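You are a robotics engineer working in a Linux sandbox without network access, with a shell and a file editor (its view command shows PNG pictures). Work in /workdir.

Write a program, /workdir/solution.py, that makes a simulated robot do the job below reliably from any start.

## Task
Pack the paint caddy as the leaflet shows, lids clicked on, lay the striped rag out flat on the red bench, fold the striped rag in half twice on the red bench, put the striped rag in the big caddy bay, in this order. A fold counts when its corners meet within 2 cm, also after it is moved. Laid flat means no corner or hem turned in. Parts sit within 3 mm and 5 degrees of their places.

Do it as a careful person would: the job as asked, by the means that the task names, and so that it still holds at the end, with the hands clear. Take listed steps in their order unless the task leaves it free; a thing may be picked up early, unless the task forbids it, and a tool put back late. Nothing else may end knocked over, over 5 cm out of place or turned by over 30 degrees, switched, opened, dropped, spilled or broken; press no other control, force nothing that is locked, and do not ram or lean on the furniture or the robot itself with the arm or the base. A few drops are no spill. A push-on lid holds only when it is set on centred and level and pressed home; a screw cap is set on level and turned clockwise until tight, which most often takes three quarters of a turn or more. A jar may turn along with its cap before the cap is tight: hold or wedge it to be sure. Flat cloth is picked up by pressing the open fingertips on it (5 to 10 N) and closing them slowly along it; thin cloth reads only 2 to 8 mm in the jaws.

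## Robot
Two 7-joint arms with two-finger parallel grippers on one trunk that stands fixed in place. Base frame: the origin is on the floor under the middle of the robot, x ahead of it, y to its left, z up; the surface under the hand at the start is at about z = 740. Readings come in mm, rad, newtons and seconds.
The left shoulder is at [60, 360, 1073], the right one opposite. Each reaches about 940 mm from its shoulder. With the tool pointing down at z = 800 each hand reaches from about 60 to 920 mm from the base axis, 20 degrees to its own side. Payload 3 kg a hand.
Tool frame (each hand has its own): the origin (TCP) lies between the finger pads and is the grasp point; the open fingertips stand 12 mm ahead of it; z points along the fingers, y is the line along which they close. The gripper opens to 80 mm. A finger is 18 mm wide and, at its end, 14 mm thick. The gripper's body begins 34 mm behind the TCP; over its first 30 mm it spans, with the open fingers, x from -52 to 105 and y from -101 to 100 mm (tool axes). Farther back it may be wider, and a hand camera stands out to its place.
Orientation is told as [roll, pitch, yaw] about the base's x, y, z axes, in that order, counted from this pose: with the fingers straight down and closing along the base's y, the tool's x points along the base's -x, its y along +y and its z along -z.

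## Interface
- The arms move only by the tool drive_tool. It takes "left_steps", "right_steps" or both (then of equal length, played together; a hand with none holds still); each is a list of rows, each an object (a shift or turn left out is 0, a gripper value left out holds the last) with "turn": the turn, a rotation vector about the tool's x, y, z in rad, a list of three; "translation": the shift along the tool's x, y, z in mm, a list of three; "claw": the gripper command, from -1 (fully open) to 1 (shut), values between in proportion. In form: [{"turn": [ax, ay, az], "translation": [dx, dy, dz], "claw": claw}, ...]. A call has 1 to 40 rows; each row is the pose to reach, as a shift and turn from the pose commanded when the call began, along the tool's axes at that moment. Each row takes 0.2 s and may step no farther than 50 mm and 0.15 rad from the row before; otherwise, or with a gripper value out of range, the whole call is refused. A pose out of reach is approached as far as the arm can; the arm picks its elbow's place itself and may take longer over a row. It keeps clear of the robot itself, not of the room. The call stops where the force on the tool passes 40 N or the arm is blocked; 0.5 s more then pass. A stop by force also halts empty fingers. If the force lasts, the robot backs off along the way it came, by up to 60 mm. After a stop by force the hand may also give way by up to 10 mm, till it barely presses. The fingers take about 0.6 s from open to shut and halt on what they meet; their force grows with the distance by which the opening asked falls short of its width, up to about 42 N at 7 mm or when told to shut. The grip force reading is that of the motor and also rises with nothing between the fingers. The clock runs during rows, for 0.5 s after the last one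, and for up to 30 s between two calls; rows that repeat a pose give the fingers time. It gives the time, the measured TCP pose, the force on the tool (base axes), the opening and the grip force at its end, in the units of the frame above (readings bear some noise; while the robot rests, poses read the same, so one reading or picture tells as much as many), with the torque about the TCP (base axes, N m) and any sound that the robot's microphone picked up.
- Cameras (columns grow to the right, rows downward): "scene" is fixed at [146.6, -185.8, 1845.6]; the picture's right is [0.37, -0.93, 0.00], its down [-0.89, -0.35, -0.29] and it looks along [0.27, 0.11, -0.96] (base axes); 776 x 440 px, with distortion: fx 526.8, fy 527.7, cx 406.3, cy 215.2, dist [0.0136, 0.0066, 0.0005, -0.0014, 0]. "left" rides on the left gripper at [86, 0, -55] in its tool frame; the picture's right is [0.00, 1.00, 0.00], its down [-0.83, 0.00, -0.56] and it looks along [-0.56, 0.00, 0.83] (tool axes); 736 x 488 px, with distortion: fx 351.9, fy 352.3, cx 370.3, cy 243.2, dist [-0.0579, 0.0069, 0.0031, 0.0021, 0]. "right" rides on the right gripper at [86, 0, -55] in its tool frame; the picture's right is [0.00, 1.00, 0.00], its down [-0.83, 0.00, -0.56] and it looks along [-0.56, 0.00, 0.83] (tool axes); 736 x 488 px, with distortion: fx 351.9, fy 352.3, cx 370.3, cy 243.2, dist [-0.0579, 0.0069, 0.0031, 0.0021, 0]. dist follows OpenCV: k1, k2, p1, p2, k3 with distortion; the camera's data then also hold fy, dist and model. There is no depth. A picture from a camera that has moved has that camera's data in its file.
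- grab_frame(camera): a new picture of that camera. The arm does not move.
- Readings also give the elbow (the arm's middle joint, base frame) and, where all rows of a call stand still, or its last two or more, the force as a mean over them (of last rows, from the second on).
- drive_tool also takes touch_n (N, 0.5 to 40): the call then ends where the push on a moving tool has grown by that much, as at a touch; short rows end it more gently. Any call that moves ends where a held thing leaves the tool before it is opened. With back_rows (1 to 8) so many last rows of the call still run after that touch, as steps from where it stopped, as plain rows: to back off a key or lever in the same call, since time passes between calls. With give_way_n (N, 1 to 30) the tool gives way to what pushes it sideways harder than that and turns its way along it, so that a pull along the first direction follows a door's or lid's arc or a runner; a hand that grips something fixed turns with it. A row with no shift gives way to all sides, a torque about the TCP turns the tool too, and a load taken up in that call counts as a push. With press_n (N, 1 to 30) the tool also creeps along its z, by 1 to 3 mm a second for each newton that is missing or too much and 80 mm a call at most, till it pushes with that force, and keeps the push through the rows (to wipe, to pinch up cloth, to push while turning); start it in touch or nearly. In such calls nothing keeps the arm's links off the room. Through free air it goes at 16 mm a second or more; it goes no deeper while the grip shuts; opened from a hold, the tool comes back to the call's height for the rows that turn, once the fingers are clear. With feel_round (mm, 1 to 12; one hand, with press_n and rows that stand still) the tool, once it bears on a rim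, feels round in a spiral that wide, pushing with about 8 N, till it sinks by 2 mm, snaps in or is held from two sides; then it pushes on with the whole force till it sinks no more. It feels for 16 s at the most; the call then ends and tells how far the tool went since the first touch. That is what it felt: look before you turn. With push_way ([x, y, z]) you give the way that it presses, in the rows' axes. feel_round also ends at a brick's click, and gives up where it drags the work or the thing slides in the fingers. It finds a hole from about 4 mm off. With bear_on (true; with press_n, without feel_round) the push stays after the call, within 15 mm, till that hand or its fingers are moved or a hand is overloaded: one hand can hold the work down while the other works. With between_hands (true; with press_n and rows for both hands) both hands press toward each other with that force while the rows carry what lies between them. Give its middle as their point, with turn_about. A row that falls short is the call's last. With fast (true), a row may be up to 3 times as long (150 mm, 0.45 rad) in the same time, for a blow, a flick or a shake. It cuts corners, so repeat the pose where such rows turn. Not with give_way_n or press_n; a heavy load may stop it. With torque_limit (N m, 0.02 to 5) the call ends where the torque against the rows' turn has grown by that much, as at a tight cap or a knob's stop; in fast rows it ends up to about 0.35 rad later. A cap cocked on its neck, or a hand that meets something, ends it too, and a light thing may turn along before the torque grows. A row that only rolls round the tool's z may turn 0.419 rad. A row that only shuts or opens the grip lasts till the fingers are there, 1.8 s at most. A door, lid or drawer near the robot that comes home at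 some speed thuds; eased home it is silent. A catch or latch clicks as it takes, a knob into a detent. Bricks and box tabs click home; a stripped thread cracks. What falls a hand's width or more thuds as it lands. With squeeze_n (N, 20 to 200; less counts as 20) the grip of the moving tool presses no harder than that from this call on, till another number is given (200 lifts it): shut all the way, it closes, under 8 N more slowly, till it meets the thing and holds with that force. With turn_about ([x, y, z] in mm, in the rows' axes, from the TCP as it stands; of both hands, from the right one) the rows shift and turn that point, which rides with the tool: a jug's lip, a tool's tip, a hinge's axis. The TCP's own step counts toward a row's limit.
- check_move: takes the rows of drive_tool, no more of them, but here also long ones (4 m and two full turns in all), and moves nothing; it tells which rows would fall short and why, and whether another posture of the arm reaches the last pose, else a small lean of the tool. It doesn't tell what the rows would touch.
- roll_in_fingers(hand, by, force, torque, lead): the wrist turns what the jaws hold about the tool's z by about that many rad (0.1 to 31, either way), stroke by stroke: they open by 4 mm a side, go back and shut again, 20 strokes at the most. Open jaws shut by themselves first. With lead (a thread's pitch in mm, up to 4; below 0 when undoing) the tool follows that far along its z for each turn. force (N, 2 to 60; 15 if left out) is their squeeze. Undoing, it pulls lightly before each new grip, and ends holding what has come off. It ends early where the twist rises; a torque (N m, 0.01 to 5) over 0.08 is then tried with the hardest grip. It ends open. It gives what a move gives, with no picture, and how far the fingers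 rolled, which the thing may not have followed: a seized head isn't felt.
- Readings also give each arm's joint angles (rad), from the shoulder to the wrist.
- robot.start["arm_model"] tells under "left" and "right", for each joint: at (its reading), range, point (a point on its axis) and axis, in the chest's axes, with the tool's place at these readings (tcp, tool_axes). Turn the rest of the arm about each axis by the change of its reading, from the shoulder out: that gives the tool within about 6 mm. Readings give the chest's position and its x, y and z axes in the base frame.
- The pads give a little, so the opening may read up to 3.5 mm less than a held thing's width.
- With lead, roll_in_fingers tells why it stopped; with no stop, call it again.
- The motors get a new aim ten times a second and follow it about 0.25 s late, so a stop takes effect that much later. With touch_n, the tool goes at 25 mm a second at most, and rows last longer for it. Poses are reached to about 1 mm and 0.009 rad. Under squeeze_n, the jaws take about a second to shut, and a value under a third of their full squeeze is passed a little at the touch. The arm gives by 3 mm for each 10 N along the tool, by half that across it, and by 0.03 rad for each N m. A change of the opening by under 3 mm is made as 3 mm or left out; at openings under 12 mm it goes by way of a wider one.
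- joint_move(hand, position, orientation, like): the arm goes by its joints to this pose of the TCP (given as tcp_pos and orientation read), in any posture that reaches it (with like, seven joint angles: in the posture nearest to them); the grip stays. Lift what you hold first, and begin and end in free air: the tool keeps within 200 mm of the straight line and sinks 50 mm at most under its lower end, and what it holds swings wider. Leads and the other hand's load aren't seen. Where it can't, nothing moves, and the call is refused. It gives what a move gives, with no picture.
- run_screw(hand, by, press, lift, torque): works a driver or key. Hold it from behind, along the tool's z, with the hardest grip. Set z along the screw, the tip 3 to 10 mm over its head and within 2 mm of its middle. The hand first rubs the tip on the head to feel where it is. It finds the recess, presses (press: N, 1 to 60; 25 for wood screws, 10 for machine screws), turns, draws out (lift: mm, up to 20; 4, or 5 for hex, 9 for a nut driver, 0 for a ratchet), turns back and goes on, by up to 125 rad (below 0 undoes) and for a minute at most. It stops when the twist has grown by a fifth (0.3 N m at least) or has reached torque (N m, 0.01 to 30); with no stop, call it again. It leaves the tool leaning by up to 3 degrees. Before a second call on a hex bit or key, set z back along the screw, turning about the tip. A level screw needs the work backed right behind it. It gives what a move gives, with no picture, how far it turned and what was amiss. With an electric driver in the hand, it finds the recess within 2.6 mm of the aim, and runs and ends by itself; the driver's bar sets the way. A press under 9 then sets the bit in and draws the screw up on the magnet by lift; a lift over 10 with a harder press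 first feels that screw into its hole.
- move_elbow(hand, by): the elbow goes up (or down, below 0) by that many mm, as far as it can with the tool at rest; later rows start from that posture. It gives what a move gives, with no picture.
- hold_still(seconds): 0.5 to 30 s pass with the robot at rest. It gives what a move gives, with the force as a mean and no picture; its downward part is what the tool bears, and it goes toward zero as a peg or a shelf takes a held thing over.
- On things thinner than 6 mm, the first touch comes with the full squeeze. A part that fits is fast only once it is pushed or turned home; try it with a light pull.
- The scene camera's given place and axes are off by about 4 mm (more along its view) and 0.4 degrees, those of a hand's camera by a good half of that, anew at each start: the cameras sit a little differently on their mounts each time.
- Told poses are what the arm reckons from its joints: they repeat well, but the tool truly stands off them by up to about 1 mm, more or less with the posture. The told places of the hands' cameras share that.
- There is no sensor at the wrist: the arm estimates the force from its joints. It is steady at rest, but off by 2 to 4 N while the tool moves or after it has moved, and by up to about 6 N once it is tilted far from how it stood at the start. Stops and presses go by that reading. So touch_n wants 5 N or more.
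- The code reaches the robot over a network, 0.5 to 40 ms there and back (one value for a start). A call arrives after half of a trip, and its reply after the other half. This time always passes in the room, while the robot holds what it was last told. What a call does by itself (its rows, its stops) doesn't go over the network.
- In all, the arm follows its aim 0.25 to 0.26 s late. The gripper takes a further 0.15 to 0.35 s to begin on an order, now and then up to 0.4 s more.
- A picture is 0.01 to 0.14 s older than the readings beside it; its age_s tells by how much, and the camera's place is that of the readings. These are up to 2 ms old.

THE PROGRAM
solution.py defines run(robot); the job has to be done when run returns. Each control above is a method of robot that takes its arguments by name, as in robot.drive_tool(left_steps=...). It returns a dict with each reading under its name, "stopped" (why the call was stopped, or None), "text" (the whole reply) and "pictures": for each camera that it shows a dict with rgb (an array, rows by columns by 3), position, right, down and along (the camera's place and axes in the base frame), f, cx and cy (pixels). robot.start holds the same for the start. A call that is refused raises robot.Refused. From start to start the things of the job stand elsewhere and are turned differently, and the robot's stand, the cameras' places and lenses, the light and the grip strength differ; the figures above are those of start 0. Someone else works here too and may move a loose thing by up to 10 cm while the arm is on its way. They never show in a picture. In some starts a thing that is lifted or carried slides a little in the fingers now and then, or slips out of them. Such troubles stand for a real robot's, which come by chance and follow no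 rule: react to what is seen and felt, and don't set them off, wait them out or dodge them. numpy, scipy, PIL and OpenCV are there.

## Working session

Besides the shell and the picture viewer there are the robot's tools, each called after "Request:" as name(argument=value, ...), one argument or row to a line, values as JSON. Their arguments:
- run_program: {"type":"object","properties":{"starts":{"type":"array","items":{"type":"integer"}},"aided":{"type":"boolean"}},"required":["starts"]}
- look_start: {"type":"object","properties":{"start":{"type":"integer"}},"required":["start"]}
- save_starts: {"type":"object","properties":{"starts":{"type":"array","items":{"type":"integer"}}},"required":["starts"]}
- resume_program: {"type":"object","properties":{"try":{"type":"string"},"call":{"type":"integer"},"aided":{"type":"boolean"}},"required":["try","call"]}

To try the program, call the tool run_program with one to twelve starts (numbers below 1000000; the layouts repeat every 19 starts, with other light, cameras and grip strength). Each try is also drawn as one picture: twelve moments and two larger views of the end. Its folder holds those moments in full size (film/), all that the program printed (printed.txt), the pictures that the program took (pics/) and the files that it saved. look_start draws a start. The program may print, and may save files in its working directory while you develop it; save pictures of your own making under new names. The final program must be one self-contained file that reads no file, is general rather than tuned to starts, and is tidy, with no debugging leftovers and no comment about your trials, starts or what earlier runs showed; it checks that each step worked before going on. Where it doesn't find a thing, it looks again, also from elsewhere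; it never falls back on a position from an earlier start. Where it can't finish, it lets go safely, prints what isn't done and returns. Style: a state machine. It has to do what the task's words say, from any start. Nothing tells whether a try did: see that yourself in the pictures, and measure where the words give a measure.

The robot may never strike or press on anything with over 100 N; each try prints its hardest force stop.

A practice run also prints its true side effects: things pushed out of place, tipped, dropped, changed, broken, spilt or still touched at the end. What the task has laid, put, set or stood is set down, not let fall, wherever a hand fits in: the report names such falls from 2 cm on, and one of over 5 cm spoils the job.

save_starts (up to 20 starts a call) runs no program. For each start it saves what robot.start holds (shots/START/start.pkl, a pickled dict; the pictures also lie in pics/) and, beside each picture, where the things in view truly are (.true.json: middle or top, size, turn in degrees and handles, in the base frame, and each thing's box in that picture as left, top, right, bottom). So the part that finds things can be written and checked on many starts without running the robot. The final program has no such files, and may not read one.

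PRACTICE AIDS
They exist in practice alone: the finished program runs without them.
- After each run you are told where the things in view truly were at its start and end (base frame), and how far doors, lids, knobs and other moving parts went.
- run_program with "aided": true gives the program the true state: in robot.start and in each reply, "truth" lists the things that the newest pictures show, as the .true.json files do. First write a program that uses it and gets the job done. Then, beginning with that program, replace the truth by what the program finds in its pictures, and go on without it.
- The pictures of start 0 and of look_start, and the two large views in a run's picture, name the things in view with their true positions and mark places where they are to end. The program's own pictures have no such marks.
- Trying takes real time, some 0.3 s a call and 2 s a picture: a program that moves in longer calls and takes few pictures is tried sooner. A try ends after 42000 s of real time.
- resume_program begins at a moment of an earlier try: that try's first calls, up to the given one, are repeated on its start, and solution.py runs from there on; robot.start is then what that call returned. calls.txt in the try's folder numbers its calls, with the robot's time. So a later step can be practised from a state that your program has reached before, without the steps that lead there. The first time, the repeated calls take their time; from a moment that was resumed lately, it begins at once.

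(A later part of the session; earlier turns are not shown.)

```bash
cd /workdir; cat parts/50_rag.py | sed -n 420,640p; cat parts/90_main.py
```

```text
        self.smoothed = 0
        return State.READ_RAG

    def let_hem_go(self, way):
        """Open the fingers and draw them from under the hem in this direction, so that it sinks."""
        poses = {hand: self.arms.aim[hand] for hand in self.site.busy}
        self.site.busy = []
        self.arms.jaws(list(poses), [HEM_OPENING])
        self.follow([shifted(poses, np.zeros(3), at(onward * way, rise)) for onward, rise in ((30, 8), (36, 60))], speed=70)

    def smooth_rag(self):
        """Stroke outward over each corner or hem that stands up or is turned over, and press it down."""
        arms, self.smoothed = self.arms, self.smoothed + 1
        for spot, outward in self.strokes:
            choices = (self.pinch_pose(hand, spot - 10 * outward, yaw) for hand in HANDS for yaw in (0.0, -0.8, 0.8))
            for hand, (place, axes) in first_of(choices).items():
                place = place + UP * (BENCH_Z + 7.5 - lowest_of_hand(place, axes, 0))
                start = place - at(75 * outward, 0)
                self.site.go(hand, start + 45 * UP, axes, opening=0)
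                arms.travel({hand: [(start, axes), (place, axes)]}, speed=90)
                arms.move(hand, place - 7 * UP, touch_n=6)
                arms.move(hand, place + 45 * UP)
        return State.READ_RAG

    # -- folding it and putting it away

    def find_again(self, frame, guess, reach):
        """Where the hands' cameras now show the end of the rag that lay on a frame's y axis."""
        views, pattern = [self.site.look(hand) for hand in HANDS], self.outline.pattern(frame, 60)
        for reach, step, cell in ((reach, 2.0, 3.0), (5, 0.4, 1.0)):
            guess, score = match_pattern(views, pattern, BENCH_Z + 3, guess, reach,
                                         guess[2] + np.radians(step * np.arange(-4, 5)), cell)
        if score < 0.35:
            raise Setback("the rag is not where it had been seen")
        return guess

    def halving_lane(self, target, grips):
        """How far the rag is best drawn along in the first fold, for the sake of both folds; gives its trailing end."""
        middle = np.array([RAG_LONG / 4, 0, math.pi / 2])
        stations = (along(grips, np.zeros(3), -1, [(5, BENCH_Z + 40, 0.5)])
                    + along(pair(165, 0.27), middle, -1, [(130, PINCH_Z, 0), (-150, HEM_Z, 0.4)]))
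        _, lane = self.lane(placed(middle, border(RAG_SHORT / 2, RAG_LONG / 4, 9)), [], stations, target[2:],
                            placed(target, patch(0, 380, 0, 0, 39, 1)))
        return target if lane is None else lane

    def left_behind(self, source):
        """Whether a layer still lies where the loose corners of the lifted edge were."""
        spots = placed(at(self.corners[2], source[2]), [[at(xy, BENCH_Z + 2) for xy in patch(-18, -8, -70, -15, 4, 10)]])
        return (tint(self.site.look("left").colours_at(spots), 1) < 0.55 * tint(BENCH_COLOUR, 1)).mean() > 0.3

    def take_layers(self, poses, source):
        """Pinch an edge and raise it a little; where a layer slips under the fingers, try again with more tilt."""
        inward = -heading(source[2])
        for tilt in FOLD_TILTS[self.folds]:
            self.pinch(tilted(poses, inward, tilt), FOLD_OPENING, inward, check=False)
            grips, low = self.grips(subframe(source, 3 - FOLD_HOLD, 0)), dict(self.arms.aim)
            self.follow([shifted(low, np.zeros(3), at(20 * inward, 40))], speed=90)
            if all(map(self.holds, HANDS)) and not (self.folds and self.left_behind(source)):
                return grips
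            self.follow([shifted(low, np.zeros(3), 5 * UP)], speed=90)
            self.site.busy = []
        raise Setback("the rag's edge is not in both hands")

    def fold_over(self):
        """Take an end of the rag by its corners and lay it on the opposite end.

        A trailing end that drifts aside shows that one hand holds more cloth than the other; the aim allows for it.
        """
        corners, folds = self.corners, self.folds
        source, target = between(corners[1], corners[2]), between(corners[0], corners[3])
        poses = self.fold_poses(source, norm(corners[2] - corners[1]))
        if poses is None:
            return self.begin_anew(self.outline.hems(self.held_at))
        gap, half = norm(poses["left"][0] - poses["right"][0]), norm((source - target)[:2]) / 2
        self.close_in(source, gap, 0.25, FOLD_OPENING)
        grips, path = self.take_layers(poses, source), fold_path(half, 0.0)
        lane = target if folds else self.halving_lane(target, grips)
        self.follow(along(grips, target, -1, path[:1]) + along(grips, lane, -1, path[:3]), speed=120)
        self.check_hold()
        meant, lane = lane, self.find_again(target, lane, 45)
        if folds:
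            trim = (0, (norm(corners[3] - corners[0]) - norm(corners[2] - corners[1])) / 2, 0)
        else:
            trim = (0, 0, within(meant, lane[:2])[1] / 390)
        goal = subframe(lane, *np.add((*FOLD_OFFSETS[folds], 0), trim))
        self.follow(along(grips, goal, -1, fold_path(half, last_roll(grips, goal))[3:]), speed=90)
        self.check_hold()
        self.let_hem_go(-heading(lane[2]))
        self.folds, self.yaw = folds + 1, lane[2] if folds else handy(lane[2] + math.pi / 2)
        room = self.site.beside_caddy(placed(lane, patch(half, half, -RAG_SHORT / 2, RAG_SHORT / 2, 1, 5))).min()
        onward = 0.0 if folds else max(102 - room, 0.0)
        self.stroke_hem(lane, grips, FOLD_INSETS[folds], onward)
        self.spot = placed(lane, (half / 2 - onward, 0))
        self.follow(self.closing_in(subframe(lane, 130, 0), gap, 0.25)[::-1])
        self.site.retreat()
        return State.READ_RAG

    def stroke_hem(self, lane, grips, inset, onward):
        """Stroke outward over both corners of a hem that has just been laid down, press them, and draw them on."""
        arms, height, outer = self.arms, PINCH_Z + 4.5 * self.folds, widened(grips, 2 * (inset - 16))
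        self.follow(along(widened(outer, -30), lane, -1, [(70, height + 55, 0), (70, height, 0)])
                    + along(outer, lane, -1, [(12, height, 0), (12, height - 3 * self.folds, 0)]), speed=70, opening=0)
        arms.jaws(HANDS, [0] * 3, press_n=5)
        if onward:
            self.follow([shifted(arms.aim, np.zeros(3), at(-onward * heading(lane[2]), 0))], speed=60, press_n=5)
        self.follow([shifted(arms.aim, np.zeros(3), 75 * UP)], speed=120)

    def slide(self, hand, ground, start, goal):
        """Press the spread fingertips on the folded rag and slide it from one frame to another."""
        arms = self.arms
        place, axes = shifted(alone(hand), start, UP * (ground + 23))[hand]
        self.site.go(hand, place + 40 * UP, axes, opening=JAW)
        arms.move(hand, place, touch_n=10)
        arms.jaws([hand], [JAW] * 3, press_n=6)
        low = arms.aim[hand][0][2]
        self.follow([shifted(alone(hand), start + share * (goal - start), UP * low) for share in (0.5, 1.0)],
                    speed=60, spin=0.5, press_n=6)
        arms.move(hand, arms.aim[hand][0] + 70 * UP, speed=90)

    def turn_rag(self):
        """Slide the folded rag round till its crease faces the big bay."""
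        goal = subframe(self.site.caddy, 0, STOW_PATH[0][0] + 90, -math.pi / 2)
        self.slide("left", BENCH_Z, subframe(between(*self.corners[1:3]), -RAG_SHORT / 4 - 3, 0), goal)
        self.spot, self.yaw = goal[:2], goal[2]
        return State.READ_RAG

    def take_crease(self, frame):
        inward = heading(frame[2] + math.pi / 2)
        poses = shifted(alone("right"), frame, (0, STOW_HOLD - STOW_OPENING / 2, PINCH_Z + 3))
        self.approach(poses, STOW_OPENING)
        self.pinch(tilted(poses, inward, STOW_TILT), STOW_OPENING, inward)

    def stow_rag(self):
        """Draw the folded rag by its crease over the caddy's side, so that its layers never hang free."""
        site, arms = self.site, self.arms
        frame = subframe(between(self.corners[1], self.corners[2]), 0, 0, math.pi / 2)
        if abs(wrap(frame[2] - site.caddy[2])) > 0.15 or abs(within(site.caddy, frame[:2])[0]) > 25:
            return State.TURN_RAG
        site.find_caddy_from_above()
        self.take_crease(frame)
        place, axes = arms.aim["right"]
        start = within(site.caddy, place)[1]
        self.follow([{"right": (at(place, STOW_PATH[0][1]), axes)}]
                    + [shifted(alone("right", roll), site.caddy, (0, y, z)) for y, z, roll in STOW_PATH if y < start - 20],
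                    speed=70)
        self.check_hold()
        onward = at(heading(site.caddy[2] - math.pi / 2), 0)
        arms.move("right", arms.aim["right"][0] + 4 * onward - 9 * UP, touch_n=8)
        self.slides = 0
        self.let_go(20, [3 * onward + 15 * UP, 10 * onward + 50 * UP])
        return State.CHECK_BAY

    def centre_rag(self):
        """Slide the folded rag off the bay's walls."""
        caddy, corners = self.site.caddy, self.corners
        start = between(corners[1:3].mean(axis=0), corners[[0, 3]].mean(axis=0))
        self.slides += 1
        self.slide("right", CADDY_FLOOR, subframe(start, 0, 8), subframe(caddy, BAY_MIDDLE[0], BAY_MIDDLE[1] + 8))
        return State.CHECK_BAY

    def check_bay(self):
        """The rag has to lie within the bay, folded as it was; else it is taken out to be done again."""
        site = self.site
        middle, self.yaw = self.part_in_bay(), site.caddy[2] - math.pi / 2
        if middle is None:
            raise Setback("the rag is not in the big bay")
        if self.folds == 2:
            neat = self.is_neat()
            room = (BAY_HALF - abs(within(site.caddy, self.outline.points) - BAY_MIDDLE)).min()
            if -30 < room < 4 and self.slides < 2:
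                return State.CENTRE_RAG
            if neat and room > -6:
                self.done = 4
                return State.DONE
        self.done = self.folds = 0
        spot = BAY_MIDDLE + np.clip(within(site.caddy, middle) - BAY_MIDDLE, (-90, 0), (90, 40))
        poses = shifted(alone("right"), site.caddy, at(spot, CADDY_FLOOR + 22))
        self.approach(poses, 60)
        self.pinch(poses, 60)
        self.arms.move("right", self.arms.aim["right"][0] + 300 * UP, speed=120)
        self.set_aside()
        return State.READ_RAG

    def recover(self):
        """After a setback: put the rag down if it is still held, rise clear and look for it anew."""
        site, arms = self.site, self.arms
        keep = [hand for hand in site.busy if self.holds(hand) and arms.place(hand)[2] > BENCH_Z + 70][:1]
        free, site.busy = [hand for hand in site.busy if hand not in keep], keep
        if free:
            arms.jaws(free, [HEM_OPENING])
        site.retreat()
        for hand in keep:
            try:
                site.go(OTHER[hand], *PARKING[OTHER[hand]])
                self.set_aside()
            except Setback:
                arms.move(hand, at(arms.aim[hand][0], BENCH_Z + 45), touch_n=6)
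                self.let_go()
            site.retreat()
        self.spot = None
        return State.READ_RAG


# ---------------------------------------------------------------- the job

RAG_STEPS = ("laid out flat", "folded once", "folded twice", "in the big bay")
MOST_SETBACKS, MOST_STEPS = 24, 160


def run_states(robot, steps, state):
    """Go from state to state till one is reached that is not among these steps."""
    setbacks = 0
    for _ in range(MOST_STEPS):
        if state not in steps:
            return state
        try:
            state = steps[state]()
        except (Setback, robot.Refused) as trouble:
            print(f"Setback in {state.name}: {trouble}")
            setbacks += 1
            state = State.RECOVER if setbacks < MOST_SETBACKS else State.GIVE_UP
    return State.GIVE_UP


def give_up(robot, packer, folder):
    """Put down what is held, take the hands away and tell what is left undone."""
    for step in (packer.let_go, folder.recover):
        try:
            step()
        except (Setback, robot.Refused) as trouble:
            print(f"Setback while letting go: {trouble}")
    undone = [f"the {title(name)} is not in its place" for name in PARTS if name not in packer.site.packed]
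    undone += [f"the rag is not {step}" for step in RAG_STEPS[folder.done:]]
    print("Not done: " + "; ".join(undone) + ".")


def run(robot):
    site = Workplace(robot)
    packer, folder = Packer(site), Folder(site)
    packing = {State.SURVEY: packer.survey, State.CHOOSE: packer.choose, State.SEARCH: packer.search,
               State.NUDGE: packer.nudge, State.PICK: packer.pick, State.SET_DOWN: packer.set_down,
               State.SEAT_POT: packer.seat_pot, State.FIT_LID: packer.fit_lid, State.LAY_BRUSH: packer.lay_brush,
               State.TRIM_BRUSH: packer.trim_brush, State.CHECK_CADDY: packer.check_caddy,
               State.RECOVER: packer.recover}
    folding = {State.READ_RAG: folder.read_rag, State.HANG_RAG: folder.hang_rag, State.SPAN_RAG: folder.span_rag,
               State.SPREAD_RAG: folder.spread_rag, State.SMOOTH_RAG: folder.smooth_rag,
               State.FOLD_ONCE: folder.fold_over, State.FOLD_TWICE: folder.fold_over, State.TURN_RAG: folder.turn_rag,
               State.STOW_RAG: folder.stow_rag, State.CENTRE_RAG: folder.centre_rag, State.CHECK_BAY: folder.check_bay,
               State.RECOVER: folder.recover}
    state = run_states(robot, packing, State.SURVEY)
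    state = run_states(robot, folding, state)
    if state is State.DONE:
        print("Done: the caddy is packed, and the rag lies folded in its big bay.")
    else:
        give_up(robot, packer, folder)
```

```bash
cd /workdir; cat parts/45_cloth.py; cat parts/10_motion.py
```

```text
# ---------------------------------------------------------------- seeing the rag

RAG_LONG, RAG_SHORT, STRIPE_PITCH = 429.0, 292.0, 47.2
QUADRANTS = np.array([(-1, -1), (1, -1), (1, 1), (-1, 1)])


def tint(colours, channel):
    """How far red outweighs another channel."""
    return (colours[..., 0] - colours[..., channel]) / (colours[..., 0] + colours[..., channel] + 1e-3)


def handy(yaw):
    """Of a frame's yaw and its opposite, the one at which the hands can work on its y axis without crossing."""
    return wrap(yaw + math.pi / 4, math.pi) - math.pi / 4


class Outline:
    """The rag's shape from above: of the cells that look like cloth, the patch with the most stripes."""

    def __init__(self, grid, cloth, blue, shown):
        blobs, count = ndimage.label(ndimage.binary_opening(cloth & shown, np.ones((2, 2))))
        striped = ndimage.sum_labels(blue & (blobs > 0), blobs, np.arange(count + 1)) * grid.cell ** 2
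        if striped.max() < 150:
            raise Setback("the rag is not to be seen")
        self.grid = grid
        self.mask = ndimage.binary_fill_holes(blobs == striped.argmax())
        self.blue = blue & self.mask
        contours = cv2.findContours(self.mask.astype(np.uint8), cv2.RETR_EXTERNAL, cv2.CHAIN_APPROX_NONE)[0]
        cells = tuple(max(contours, key=len)[:, 0, ::-1].T)
        self.points = grid.xy[cells]
        self.cut = ndimage.binary_dilation(~shown, iterations=3)[cells]
        self.middle = grid.xy[self.mask].mean(axis=0)
        self.area = self.mask.sum() * grid.cell ** 2
        slope_x, slope_y = np.gradient(cv2.GaussianBlur(self.blue.astype(np.float32), (0, 0), 1.5))
        self.grain = (slope_x + 1j * slope_y) ** 2

    def corners(self, yaw=None):
        """Where its four straightened sides meet, in the order of QUADRANTS for a frame at about this yaw.

        Without a yaw, the frame's x runs along the longer sides.
        """
        middle, size, degrees = cv2.minAreaRect(self.points.astype(np.float32))
        turn = math.radians(degrees) + (math.pi / 2 if size[0] < size[1] else 0.0)
        turn = handy(turn) if yaw is None else yaw + wrap(turn - yaw, math.pi / 2)
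        lines = []
        for angle in turn + np.arange(-2, 2) * math.pi / 2:
            out, along = within(np.array([*middle, angle]), self.points).T
            side = (out > out.max() - 30) & (abs(along) < 0.85 * along.max())
            slope, offset = least_squares(lambda line: line[0] * along[side] + line[1] - out[side] if side.any() else 0,
                                          (0.0, out.max() - 3), loss="soft_l1").x
            normal = heading(angle) - np.clip(slope, -0.3, 0.3) * heading(angle + math.pi / 2)
            lines.append([*normal, normal @ middle + offset + self.grid.cell / 2])
        meeting = np.stack([lines, np.roll(lines, -1, axis=0)], axis=1)
        return np.linalg.solve(meeting[..., :2], meeting[..., 2:])[..., 0]

    def gaps(self, spots):
        """How far the outline stays from each of these spots."""
        return np.linalg.norm(self.points - spots[:, None], axis=2).min(axis=1)

    def near(self, spot, reach):
        return np.linalg.norm(self.grid.xy - spot, axis=2) < reach

    def inward(self, tip):
        return unit(self.grid.xy[self.mask & self.near(tip, 45)].mean(axis=0) - tip)

    def tips(self):
        """Where the outline comes to a point, those most like a corner first."""
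        disc = cv2.getStructuringElement(cv2.MORPH_ELLIPSE, (int(22 / self.grid.cell) * 2 + 1,) * 2).astype(np.float32)
        filled = self.grid.read(cv2.filter2D(self.mask.astype(np.float32), -1, disc / disc.sum()), self.points)
        pointed = (filled == ndimage.minimum_filter1d(filled, 31, mode="wrap")) & (filled < 0.47)
        pointed &= ~ndimage.maximum_filter1d(self.cut, 9, mode="wrap")
        merit = np.linalg.norm(self.points - self.middle, axis=1) / 1500 - filled
        return self.points[pointed][np.argsort(-merit[pointed])]

    def stripes(self, spot, reach):
        """The direction of the stripes near a spot; they run along the rag's long sides."""
        return heading(np.angle(self.grain[self.near(spot, reach)].sum()) / 2 + math.pi / 2)

    def hems(self, suspect):
        """The long edges that lie open from tip to tip, the cleanest first, and one at a suspect place later.

        Each is given as its right tip, its left tip, and the way it faces along the x of the frame between them.
        A long edge runs with the stripes beside it; with no hem turned in, it also keeps their spacing.
        """
        found, slopes = [], np.arange(-0.2, 0.201, 0.005)
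        cells, grain, blue = self.grid.xy[self.mask], self.grain[self.mask], self.blue[self.mask]
        for right, left in itertools.combinations(sorted(self.tips(), key=lambda tip: tip @ (0.35, 1)), 2):
            frame, length = between(right, left), norm(left - right)
            way = -math.copysign(1, within(frame, self.middle)[0])
            out, along = (within(frame, cells) * (way, 1)).T
            close, beside = (-65 < out) & (out < 0), blue & (-105 < out) & (out < -12)
            if not -95 < length - RAG_LONG < 25 or (close & blue).sum() * self.grid.cell ** 2 < 500 or not beside.any():
                continue
            parallel = (grain[close].sum() * np.exp(-2j * frame[2])).real / abs(grain[close]).sum()
            waves = np.exp(2j * math.pi * (out[beside] + 3 - slopes[:, None] * along[beside]) / STRIPE_PITCH).mean(axis=1)
            best = abs(waves).argmax()
            astray = max(abs(np.angle(waves[best])) * STRIPE_PITCH / math.pi, abs(slopes[best]) * length)
            cost = astray + abs(length - RAG_LONG) / 4 + 8 * (norm(frame[:2] - suspect) < 80)
            if parallel > 0.75:
                found.append((cost - 40 * abs(waves[best]) - 200 * parallel, right, left, way))
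        return [hem[1:] for hem in sorted(found, key=lambda hem: hem[0])]

    def wanting(self, right, left, way, corners):
        """Bare spots, or corners, that a flat rag with this long edge would reach, each with its outward way."""
        frame = between(right, left)
        along = within(frame, self.points)[:, 1]
        frame = subframe(frame, -way * (RAG_SHORT / 2 - 2), (along.max() + along.min()) / 2)
        rim = np.array([spot for spot in patch(-1, 1, -1, 1, 4, 6) if abs(spot).max() == 1])
        spots = placed(frame, rim * (RAG_SHORT / 2 - 3, RAG_LONG - np.ptp(along) / 2))
        bare = (self.gaps(spots) > 9) & ~self.grid.read(self.mask, spots) | corners & (abs(rim).min(axis=1) == 1)
        return [(spot, heading(frame[2] + bearing(np.trunc(side)))) for spot, side in zip(spots[bare], rim[bare])]

    def pattern(self, frame, reach):
        """A pattern, in this frame, by which to find again the part of the outline near the frame's y axis."""
        local = within(frame, self.grid.xy)
        depth = ndimage.distance_transform_edt(self.mask) + ndimage.distance_transform_edt(~self.mask)
        band = (depth * self.grid.cell < 9) & (abs(local[..., 0]) < reach)
        return [(local[band & self.mask][::7], NOT_BARE, 1.0), (local[band & ~self.mask][::7], votes(BARE), 1.0)]


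def side_lengths(corners):
    """Lengths of the two sides along x, and of the two along y."""
    return np.linalg.norm(np.roll(corners, -1, axis=0) - corners, axis=1).reshape(2, 2).T


def between(right, left):
    """The frame midway between two spots whose y axis runs from the first to the second."""
    return np.array([*(right + left)[:2] / 2, wrap(bearing(left - right) - math.pi / 2)])


def subframe(frame, x, y, yaw=0.0):
    return np.array([*placed(frame, (x, y)), frame[2] + yaw])


def rag_on_bench(site, views):
    grid = Grid(site.bench, 640, 2.0)
    cells = grid.level(BENCH_Z + 3)
    seen = np.array([view.classes_at(cells) for view in views])
    redness = np.array([tint(view.colours_at(cells), 1) for view in views])
    shown = (seen != HIDDEN) & site.on_bench(cells, 8)
    if not np.isin(seen[shown], BARE).any():
        raise Setback("the bench is not to be seen")
    bare = shown & (redness > 0.58 * np.median(redness[shown & np.isin(seen, BARE)]))
    return Outline(grid, ~bare.any(axis=0), (seen == BLUE).any(axis=0), shown.any(axis=0))


def rag_in_bay(site, view):
    grid = Grid(placed(site.caddy, BAY_MIDDLE), 260, 1.5)
    cells = grid.level(CADDY_FLOOR + 5)
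    seen, warmth = view.classes_at(cells), tint(view.colours_at(cells), 2)
    rim = placed(site.caddy, [[at(BAY_MIDDLE + xy, CADDY_TOP) for xy in border(*(BAY_HALF + 3), 20)]])
    shown = (seen != HIDDEN) & (within(site.caddy, grid.xy)[..., 1] > BAY_MIDDLE[1] - BAY_HALF[1] - 10)
    return Outline(grid, warmth < 0.72 * np.median(tint(view.colours_at(rim), 2)), seen == BLUE, shown)
import contextlib
import enum
import itertools
import math

import cv2
import numpy as np
from scipy import ndimage
from scipy.optimize import least_squares
from scipy.spatial.transform import Rotation

HANDS = ("left", "right")
OTHER = {"left": "right", "right": "left"}
SIDE = {"left": 1.0, "right": -1.0}
UP = np.array([0.0, 0.0, 1.0])
FINGERS_DOWN = np.diag([-1.0, 1.0, -1.0])
TIP = 12.0
JAW = 80.0
SHOULDER = {hand: np.array([60.0, 360.0 * SIDE[hand], 1073.0]) for hand in HANDS}
WRIST_NEAR, WRIST_FAR, LEAST_BEND = 235.0, 700.0, -0.5
HAND_HULL = np.array([(x, side * y, z) for x, y, z in (
    (0, 36, TIP), (0, 56, -15), (-52, 101, -34), (0, 101, -34), (40, 101, -34), (108, 30, -34), (-85, 30, -100),
    (85, 30, -100), (-85, 85, -100), (0, 85, -100), (85, 85, -100), (-85, 85, -150), (85, 85, -150), (-85, 85, -200),
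    (85, 85, -200), (-85, 85, -250), (85, 85, -250)) for side in (-1, 1)])


class Setback(Exception):
    """A step did not work as it should."""


def attitude(yaw=0.0, pitch=0.0, roll=0.0):
    """Tool axes (as columns) for an orientation in the robot's convention."""
    return Rotation.from_euler("xyz", [roll, pitch, yaw]).as_matrix() @ FINGERS_DOWN


def turned(vector):
    return Rotation.from_rotvec(vector).as_matrix()


def turn_between(a, b):
    """Rotation vector, in the axes of a, that takes the axes a to the axes b."""
    return Rotation.from_matrix(a.T @ b).as_rotvec()


def wrap(angle, period=2 * math.pi):
    return (angle + period / 2) % period - period / 2


def heading(angle):
    return np.array([math.cos(angle), math.sin(angle)])


def bearing(vector):
    return math.atan2(vector[1], vector[0])


def norm(vector):
    return float(np.linalg.norm(vector))


def unit(vector):
    return np.asarray(vector, float) / max(norm(vector), 1e-9)


def at(xy, z):
    return np.array([xy[0], xy[1], z], float)


def wrist_from_shoulder(hand, place, axes):
    """How far the wrist lies from the shoulder along the tool and across it, with the tool at this pose."""
    arm = np.asarray(place, float) - 207 * axes[:, 2] - SHOULDER[hand]
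    along = arm @ axes[:, 2]
    return along, np.sqrt(np.maximum((arm * arm).sum(axis=-1) - along ** 2, 0)) - 88


def stretch(hand, place, axes=FINGERS_DOWN):
    return np.hypot(*wrist_from_shoulder(hand, place, axes))


def wrist_bend(hand, place, axes):
    """About what the arm's sixth joint reads with the tool at this pose."""
    along, across = wrist_from_shoulder(hand, place, axes)
    span = np.maximum(np.hypot(along, across), 1)
    return np.arctan2(across, along) - np.arccos(np.minimum((47620 + span ** 2) / (785.6 * span), 1)) - 0.212


def angles(hand, place, axes):
    """Yaw, pitch and roll of a pose, the yaw wound as the wrist can take it, and the wrist's twist."""
    roll, pitch, yaw = Rotation.from_matrix(axes @ FINGERS_DOWN).as_euler("xyz")
    outward = bearing(place - 207 * axes[:, 2] - SHOULDER[hand])
    twist = wrap(SIDE[hand] * (yaw - outward) + 0.785)
    return np.array([outward + SIDE[hand] * (twist - 0.785), pitch, roll]), twist


def in_reach(hand, place, axes, spare=0.0):
    return (WRIST_NEAR <= stretch(hand, place, axes) <= WRIST_FAR - spare
            and abs(angles(hand, place, axes)[1]) < 2.7)


def clearance(place, axes, opening, points):
    """How far the hand at this pose stays from points that stand on the bench."""
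    x, y, z = ((points - place) @ axes).T
    y, half = abs(y), opening / 2
    parts = [(-10, 10, half, half + 16, TIP), (-11, 11, half, half + 28, -15),
             (-52, 40, -1e3, 101, -34), (40, 108, -1e3, 30, -34), (-85, 85, -1e3, 85, -100)]
    return min(np.max([x0 - x, x - x1, y0 - y, y - y1, 2 * (z - front)], axis=0).min()
               for x0, x1, y0, y1, front in parts)


def lowest_of_hand(place, axes, opening):
    corners = [(x, y * side, z) for side in (-1, 1) for x, y, z in (
        (-9, opening / 2 + 14, TIP), (9, opening / 2 + 14, TIP), (-52, 101, -34), (40, 101, -34), (105, 30, -34))]
    return float((place + np.array(corners) @ axes.T)[:, 2].min())


class Arms:
    """Moves the hands through poses given in the base frame."""

    def __init__(self, robot):
        self.robot = robot
        self.reading = robot.start
        self.aim = {hand: self.pose(hand) for hand in HANDS}
        self.heard = ""
        self.stuck = set()

    def pose(self, hand):
        roll, pitch, yaw = self.reading[hand + "_orientation"]
        return np.array(self.reading[hand + "_tcp_pos"], float), attitude(yaw, pitch, roll)

    def place(self, hand):
        return self.pose(hand)[0]

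    def width(self, hand):
        return float(self.reading[hand + "_gripper_width"])

    def force(self, hand):
        return np.array(self.reading[hand + "_contact_force"], float)

    def is_cramped(self, hand):
        joints = self.reading[hand + "_joint angles"]
        return hand in self.stuck or abs(joints[2]) > 1.0 or abs(joints[4]) > 1.4 or joints[5] < 0.1

    def _steps(self, hand, poses):
        origin, axes = self.aim[hand]
        steps = []
        for place, facing, opening in poses:
            step = {"translation": (axes.T @ (place - origin)).tolist(), "turn": turn_between(axes, facing).tolist()}
            if opening is not None:
                step["claw"] = float(np.clip(1 - 2 * opening / JAW, -1, 1))
            steps.append(step)
        return steps

    def allows(self, hand, route):
        steps = self._steps(hand, [(place, axes, None) for place, axes in route])
        return "short" not in self.robot.check_move(**{hand + "_steps": steps})["text"]

    def play(self, rows, **options):
        """Play rows of (place, axes, opening or None) for each hand; true if a wanted touch ended them."""
        for first in range(0, len(next(iter(rows.values()))), 40):
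            part = {hand: poses[first:first + 40] for hand, poses in rows.items()}
            steps = {hand + "_steps": self._steps(hand, poses) for hand, poses in part.items()}
            self.reading = self.robot.drive_tool(**steps, **options)
            stopped, text = self.reading["stopped"], self.reading["text"]
            self.heard += "".join(line for line in text.splitlines() if line.startswith("heard"))
            missed = 0.0
            for hand, poses in part.items():
                (place, facing, _), (here, axes) = poses[-1], self.pose(hand)
                off = max(norm(here - place), 125 * norm(turn_between(axes, facing)))
                self.aim[hand] = (here, axes) if stopped or off > 5 or "press_n" in options else (place, facing)
                missed = max(missed, off)
            if stopped and "touch_n" in options and "the force on the tool" in stopped:
                return True
            if stopped:
                raise Setback(f"the move was stopped ({stopped})")
            if "out of reach" in text and missed > 6:
                self.stuck |= {hand for hand in part if f"{hand} hand out of reach" in text}
                raise Setback("a hand fell short of its aim")
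        return False

    def unwind(self, hand, place, axes):
        """Go to a pose in free air by the joints, ending with the elbow up."""
        (yaw, pitch, roll), twist = angles(hand, place, axes)
        like = [-SIDE[hand] * bearing(place - SHOULDER[hand]), -0.1, 0.0, 2.2, 0.0, 1.0 + pitch, twist - 0.785]
        self.reading = self.robot.joint_move(hand=hand, position=place.tolist(), like=[float(q) for q in like],
                                             orientation=[float(roll), float(pitch), float(wrap(yaw))])
        self.aim[hand] = self.pose(hand)
        self.stuck.discard(hand)

    def route(self, hand, place, axes, height):
        """Poses that lead up to a height, across, round the shoulder if need be, and down to a pose."""
        start, facing = self.aim[hand]
        first, last = at(start, max(start[2], height)), at(place, max(place[2], height))
        before, after = angles(hand, first, facing)[0], angles(hand, last, axes)[0]
        route = [(first, facing)]
        for share in np.arange(1, 6) / 6:
            via, turn = first + share * (last - first), attitude(*(before + share * (after - before)))
            while stretch(hand, via, turn) < WRIST_NEAR + 10:
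                via = via + 5 * unit(at(via - SHOULDER[hand], 0))
            route.append((via, turn))
        return route + [(last, axes), (np.asarray(place, float), axes)]

    def travel(self, routes, speed=240.0, spin=0.7, opening=None, **options):
        """Take hands along routes of (place, axes) together, easing in and out."""
        legs = {}
        for hand, route in routes.items():
            poses = [self.aim[hand]] + [(np.asarray(p, float), a) for p, a in route]
            times = [max(norm(b[0] - a[0]) / speed, norm(turn_between(a[1], b[1])) / spin, 1e-6)
                     for a, b in zip(poses, poses[1:])]
            legs[hand] = poses, np.concatenate([[0.0], np.cumsum(times)])
        needed = max(times[-1] for _, times in legs.values()) / 0.2
        count = 1
        while True:
            index = np.arange(count)
            pace = np.minimum(1.0, (np.minimum(index, index[::-1]) + 1) * 0.4)
            if pace.sum() >= needed:
                break
            count += 1
        rows = {}
        for hand, (poses, times) in legs.items():
            rows[hand] = []
            gap = opening.get(hand) if isinstance(opening, dict) else opening
            for t in np.cumsum(pace) / pace.sum() * times[-1]:
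                k = int(np.clip(np.searchsorted(times, t) - 1, 0, len(poses) - 2))
                share = (t - times[k]) / (times[k + 1] - times[k])
                (p, a), (q, b) = poses[k], poses[k + 1]
                rows[hand].append((p + share * (q - p), a @ turned(share * turn_between(a, b)), gap))
        return self.play(rows, **options)

    def move(self, hand, place, axes=None, **options):
        return self.travel({hand: [(place, self.aim[hand][1] if axes is None else axes)]}, **options)

    def jaws(self, hands, openings, **options):
        """Step the fingers through these openings with the hands at rest."""
        return self.play({hand: [(*self.aim[hand], gap) for gap in openings] for hand in hands}, **options)
```

```bash
cd /workdir; cat dev/e6.py dev/x7.py dev/v034.py; cat dev/build.sh; cat dev/s_fold.py dev/s_q.py dev/s_b.py dev/rl.py
```

```text
# ---- dev hooks
_TAB = np.array([[531.0, 46.0], [640.0, 79.0], [627.0, 158.0], [654.0, 35.0], [681.0, 46.0], [681.0, 96.0], [631.0, 196.0], [688.0, 162.0], [731.0, 196.0], [631.0, 46.0], [581.0, 96.0], [581.0, 46.0], [616.0, -42.0], [669.0, 177.0], [631.0, 46.0], [731.0, 196.0], [699.0, 20.0], [679.0, 84.0], [632.0, 85.0]])
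_ch = Folder.check_hold
def _check_hold(self):
    for h in self.site.busy: self.site.robot.grab_frame(camera=h)
    _ch(self)
Folder.check_hold = _check_hold
def _true(f, tag, frame=None):
    t = f.site.robot.truth.get('striped rag')
    if t:
        c = np.array(t['own_corners'], float)
        if frame is not None: c = within(frame, c)
        d = c[:, None] - c
        print('TRUE', tag, c.round().astype(int).tolist(), 'xy', round(np.linalg.norm(d[..., :2], axis=2).max()), '3d', round(np.linalg.norm(d, axis=2).max()), t['lies_open'], t['top_z'])
_ne = Folder.is_neat
def _is_neat(self):
    r = _ne(self); o = self.outline
    print('QUAD', self.folds, r, side_lengths(self.corners).round().tolist(), o.gaps(self.corners).round().tolist(), round(o.area / side_lengths(self.corners).mean(axis=1).prod(), 3))
    if r or self.folds: _true(self, self.folds)
    return r
Folder.is_neat = _is_neat
_rs = run_states
CAP = 5200
def run_states(robot, steps, state):
    def wrap_(k, f):
        def g():
            print('==', k.name, getattr(f.__self__, 'name', ''), round(_tm.time() - robot.t0))
            if _tm.time() - robot.t0 > CAP and k.name not in ('READ_RAG', 'CHECK_BAY', 'STOW_RAG'): raise RuntimeError('cap')
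            return f()
        return g
    if State.READ_RAG in steps: variant(robot)
    else: robot.layout = int(np.linalg.norm(_TAB - robot.truth['striped rag']['centre'][:2], axis=1).argmin()) if 'striped rag' in robot.truth else 0
    return _rs(robot, {k: wrap_(k, f) for k, f in steps.items()}, state)
def variant(robot): pass

def T(site, tag, frame=None, cam='scene'):
    if cam: site.robot.grab_frame(camera=cam)
    t = site.robot.truth['striped rag']; c = np.array(t['own_corners'], float)
    if frame is not None: c = within(frame, c)
    print('RAG', tag, (c - (0, 0, 740)).round().astype(int).tolist(), t['lies_open'], t['top_z'] - 740, 'w', [site.arms.width(h) for h in HANDS], '#', site.robot.n)
    return c
_fa = Folder.find_again
def _find_again(self, frame, guess, reach):
    l = _fa(self, frame, guess, reach); self.last = l
    print('RAG refound', ((l - guess) * (1, 1, 57.3)).round(1).tolist()); T(self.site, 'mid', l, None)
    return l
Folder.find_again = _find_again
_lh = Folder.let_hem_go
def _lgo(self, way):
    fr = getattr(self, 'last', None)
    T(self.site, 'over', fr, None)
    if fr is not None: print('RAG hands', [(within(fr, self.arms.place(h)) - (0, 0, 740)).round().tolist() for h in HANDS])
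    _lh(self, way)
    T(self.site, 'gone', fr, 'left'); self.site.robot.grab_frame(camera='right')
Folder.let_hem_go = _lgo
_sh = Folder.stroke_hem
def _stroke(self, *a):
    _sh(self, *a); T(self.site, 'stroked', subframe(self.last, -a[-1], 0), 'left'); self.site.robot.grab_frame(camera='right'); self.last = None
Folder.stroke_hem = _stroke
_pt = Folder.pull_taut
def _pull(self, slack):
    fr = between(self.arms.aim['right'][0], self.arms.aim['left'][0]); T(self.site, f"lifted {norm(self.arms.aim['right'][0] - self.arms.aim['left'][0]) / 2:.0f}", fr, 'left')
    r = _pt(self, slack); T(self.site, f'taut {r:.0f}', fr, 'left'); self.site.robot.grab_frame(camera='right')
    return r
Folder.pull_taut = _pull
def go_on(f, state, n):
    steps = dict(FOLD_ONCE=f.fold_over, FOLD_TWICE=f.fold_over)
    for _ in range(n):
        print('==', state.name, round(_tm.time() - f.site.robot.t0), '#', f.site.robot.n)
        if state in (State.DONE, State.HANG_RAG): break
        state = (steps.get(state.name) or getattr(f, state.name.lower()))()
_lb = Folder.left_behind
def _left(self, source):
    r = _lb(self, source); T(self.site, f'behind {r}', source, 'right')
    return r
Folder.left_behind = _left
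_pi = Folder.pinch
def _pinch(self, poses, opening, anchor=(0, 0), check=True):
    _pi(self, poses, opening, anchor, check)
    if not check:
        for h in HANDS: self.site.robot.grab_frame(camera=h)
Folder.pinch = _pinch

CAP = 5300
_ne3 = Folder.is_neat
def closeups(f, tag, hand, c, z, stands):
    for yaw, pitch, roll, d in stands:
        axes = attitude(yaw, pitch, roll)
        f.site.look_at(hand, at(c, z) + 12 * axes[:, 0] * -0, d, axes)
        print('CLOSE', tag, f.site.robot.n)
def _neat3(self):
    r = _ne3(self); t = self.site.robot.truth['striped rag']
    c = np.array(t['own_corners'], float); tag = getattr(self, 'tag', None); self.tag = None
    if tag == 1 and r:
        for k in (0, 3):
            closeups(self, 'f1', 'left', self.corners[k], 745, [(-1.2, 0.1, 0, 170), (-0.3, 0.55, 0, 180)])
        self.site.retreat()
    if self.folds == 2:
        r = np.ptp(c, axis=0).max() < 45
        if tag == 2 and r:
            closeups(self, 'f2', 'left', c[:, :2].mean(axis=0), 745, [(-0.8, 0.6, 0, 170), (-0.8, 0.0, 0, 150), (0.0, 0.0, 0, 150), (-1.57, 0.0, 0, 150), (-0.8, -0.3, 0, 150)])
            self.site.retreat()
    return r
Folder.is_neat = _neat3
_fo = Folder.fold_over
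def _fold(self):
    r = _fo(self); self.tag = self.folds
    return r
Folder.fold_over = _fold
_st = Folder.stow_rag
def _stow(self):
    site = self.site
    fr = subframe(site.caddy, 0, 0, -math.pi / 2)
    T(site, 'staged', fr, None)
    r = _st(self)
    if r is State.CHECK_BAY:
        T(site, 'bay', fr, 'right')
        c = np.array(site.robot.truth['striped rag']['own_corners'], float)[:, :2].mean(axis=0)
        closeups(self, 'bay', 'right', c, 750, [(0.0, 0.6, 0, 190), (0.0, 0.3, 0.3, 190), (0.0, 0.9, -0.2, 190)])
    return r
Folder.stow_rag = _stow
_cb = Folder.check_bay
def _bay(self):
    r = _cb(self)
    if r is State.DONE and _tm.time() - self.site.robot.t0 < CAP - 1700:
        print('RAG again'); self.folds = 0
        return _cb(self)
    return r
Folder.check_bay = _bay
#!/bin/bash
cd /workdir; cat parts/*.py dev/spy.py "$@" dev/tail.py > solution.py; python3 -c "import ast;ast.parse(open('/workdir/solution.py').read())" && wc -l solution.py
import sys,glob,re,ast,numpy as np
np.set_printoptions(linewidth=200)
for d in sorted(glob.glob(f'/workdir/runs/{sys.argv[1]}_start*/'),key=lambda d:int(d.split('start')[1][:-1])):
    s=d.split('start')[1][:-1]; st=last=''; seq=''
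    for line in open(d+'printed.txt'):
        if line.startswith('=='):
            st=line.split()[1]; seq+={'HANG_RAG':'h','SPAN_RAG':'n','SPREAD_RAG':'S','SMOOTH_RAG':'m','FOLD_ONCE':'1','FOLD_TWICE':'2','TURN_RAG':'t','CHECK_BAY':'B','RECOVER':'!','CENTRE_RAG':'c','SEARCH':'?'}.get(st,''); t=line.split()[-1]
        if line.startswith('RAG mid'): mid=ast.literal_eval(re.search(r'\[\[.*?\]\]',line).group(0))
        m=re.match(r'RAG (stroked|mock\S*|bay\S*|staged) (\[\[.*?\]\])',line)
        if not m or (m.group(1)=='staged' and last=='staged'): continue
        last=m.group(1)
        c=np.array(ast.literal_eval(m.group(2)))
        if st=='FOLD_ONCE':
            top=np.array(mid)[:,2]>50; out=[]
            for sg in (1,-1):
                k=c[:,1]*sg>0
                try: a,b=c[k&top][0],c[k&~top][0]; out.append(f'dx{a[0]-b[0]:4d} dy{a[1]-b[1]:4d} z{b[2]:3d}{a[2]:3d}')
                except IndexError: out.append('?')
            print(s,'F1 far',out[0],'| near',out[1]); order=np.array([ (0 if not t_ else 1) if y<0 else (3 if not t_ else 2) for t_,y in zip(top,c[:,1])]).argsort()
        else:
            c=c[order]; dd=c[:,None]-c
            print(s,'   ',m.group(1).ljust(22),'x',c[:,0]-c[0,0],'y',c[:,1]-c[0,1],'z',c[:,2],'xy',round(np.linalg.norm(dd[...,:2],axis=2).max()),'3d',round(np.linalg.norm(dd,axis=2).max()))
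        continue
    print(s,'==',seq,t)
import sys,glob,re,ast,numpy as np
def attempts(runs):
  out=[]
  for run in runs:
    for d in sorted(glob.glob(f'/workdir/runs/{run}_start*/'),key=lambda d:int(d.split('start')[1][:-1])):
        s=d.split('start')[1][:-1]; st=''; A=None; k=0; q0=None; t0=None
        for line in open(d+'printed.txt'):
            if line.startswith('=='): st=line.split()[1]
            if line.startswith('== FOLD_ONCE'): k+=1; A=dict(run=run,s=s,k=k,q0=q0,t0=t0); out.append(A)
            m=re.match(r'QUAD (\d) (\w+) (\[\[.*?\]\]) (\[.*?\]) (\S+)',line)
            if m:
                q=(np.array(ast.literal_eval(m.group(3))),np.array(ast.literal_eval(m.group(4))),float(m.group(5)),m.group(2)); f=int(m.group(1))
                if f==0: q0=q
                elif A is not None:
                    A.setdefault(f'q{f}',q)
                    if st=='CHECK_BAY': A['qb']=q
                    elif f==2: A['qt']=q
            m=re.match(r'TRUE (\d) (\[\[.*?\]\])',line)
            if m:
                c=np.array(ast.literal_eval(m.group(2)),float)
                if m.group(1)=='0': t0=c
                elif A is not None:
                    A.setdefault('t'+m.group(1),c)
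                    if st=='CHECK_BAY': A['tb']=c
            m=re.match(r'RAG (mid|over|gone|stroked|refound|hands|bay|staged) (\[\[.*?\]\]|\[.*?\])',line)
            if not m or A is None or st not in('FOLD_ONCE','FOLD_TWICE','STOW_RAG'): continue
            c=np.array(ast.literal_eval(m.group(2)),float); key=m.group(1)+{'FOLD_ONCE':'1','FOLD_TWICE':'2','STOW_RAG':''}[st]
            if key=='mid1': A['order']=np.array([(0 if z<50 else 1) if y<0 else (3 if z<50 else 2) for _,y,z in c]).argsort()
            A[key]=c[A['order']] if c.shape==(4,3) else c
  return out
def spread(c,n=2): return np.linalg.norm((c[:,None]-c)[...,:n],axis=2).max()
if __name__=='__main__':
  I=lambda a:' '.join('%3d'%v for v in np.ravel(a))
  for A in attempts(sys.argv[1:]):
    if 'stroked1' not in A or 'q1' not in A: continue
    c=A['stroked1']; t=f"{A['s']:>3}.{A['k']} flat {I(A['q0'][0])} | F1 {I(A['q1'][0])} g {I(A['q1'][1])} near {I((c[1]-c[0])[:2])} far {I((c[2]-c[3])[:2])}"
    if 'stroked2' in A and 'q2' in A:
        c=A['stroked2']; t+=f" | F2 {I(A['q2'][0])} g {I(A['q2'][1][[0,3]])} dx {np.ptp(c[:,0]):2.0f} dy {np.ptp(c[:,1]):2.0f} xy {spread(c):2.0f}"
        if 'qb' in A: t+=f" | B {I(A['qb'][0])} {spread(A['tb']):2.0f}"
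    print(t)
from s_q import *
f=lambda p:'(%3d %4d %2d)'%tuple(p)
for A in attempts(sys.argv[1:]):
    if 'stroked1' not in A: continue
    for n,(b,t) in (('near',(0,1)),('far ',(3,2))):
        print(f"{A['s']:>3}.{A['k']}",n,'bot',*[f(A[k+'1'][b]) for k in ('mid','over','stroked')],'top',*[f(A[k+'1'][t]) for k in ('over','gone','stroked')],'h',A['hands1'][1 if n=='near' else 0].astype(int)[:2], A['refound1'].astype(int) if n=='near' else f"xy {spread(A['stroked2']):.0f}" if 'stroked2' in A else '')
import pickle,glob,os,sys,json,cv2,numpy as np
def readlog(d):
    L=[]
    with open(d+'/log.pkl','rb') as f:
        while True:
            try: L.append(pickle.load(f))
            except EOFError: break
    prev={}; known={}
    for l in L[::-1]: known.update({t['name']:t for t in l.get('truth') or []})
    for l in L:
        l['fresh']=[t['name'] for t in l.get('truth') or []]
        known.update({t['name']:t for t in l.get('truth') or []}); l['truth']=list(known.values())
    for l in L:
        if 'left_tcp_pos' in l: prev={k:v for k,v in l.items() if k.startswith(('left_','right_','time'))}
        else: l.update(prev)
    pics=sorted([p for p in glob.glob(d+'/pics/*.png') if not os.path.basename(p).startswith('000')],key=lambda p:int(os.path.basename(p).split('_')[0]))
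    G=[l for l in L if l['call']=='grab_frame']
    for l,p in zip(G,pics[len(pics)-len(G):] if len(pics)>=len(G) else pics): l['png']=p
    return L
def getpic(l):
    c=l['kw']['camera']; d=dict(l['cams'][c]); d['rgb']=np.ascontiguousarray(cv2.imread(l['png'])[:,:,::-1]); return d
def tagged(d):
    tags=[l[4:].strip() for l in open(d+'/printed.txt') if l.startswith('PIC')]
    return list(zip(tags,[l for l in readlog(d) if l['call']=='grab_frame']))
def tr(l,n):
    return next((t for t in l.get('truth') or [] if t['name']==n),None)
def states(d):
    """pictures with the state they were taken in"""
    import re
    st={}; cur=''
    for line in open(d+'/printed.txt'):
        if line.startswith('=='): cur=line[3:].strip()
        m=re.match(r'\s+#(\d+) ',line)
        if m: st[int(m.group(1))]=cur
    return [(st.get(l['n'],''),l) for l in readlog(d) if l['call']=='grab_frame']
```

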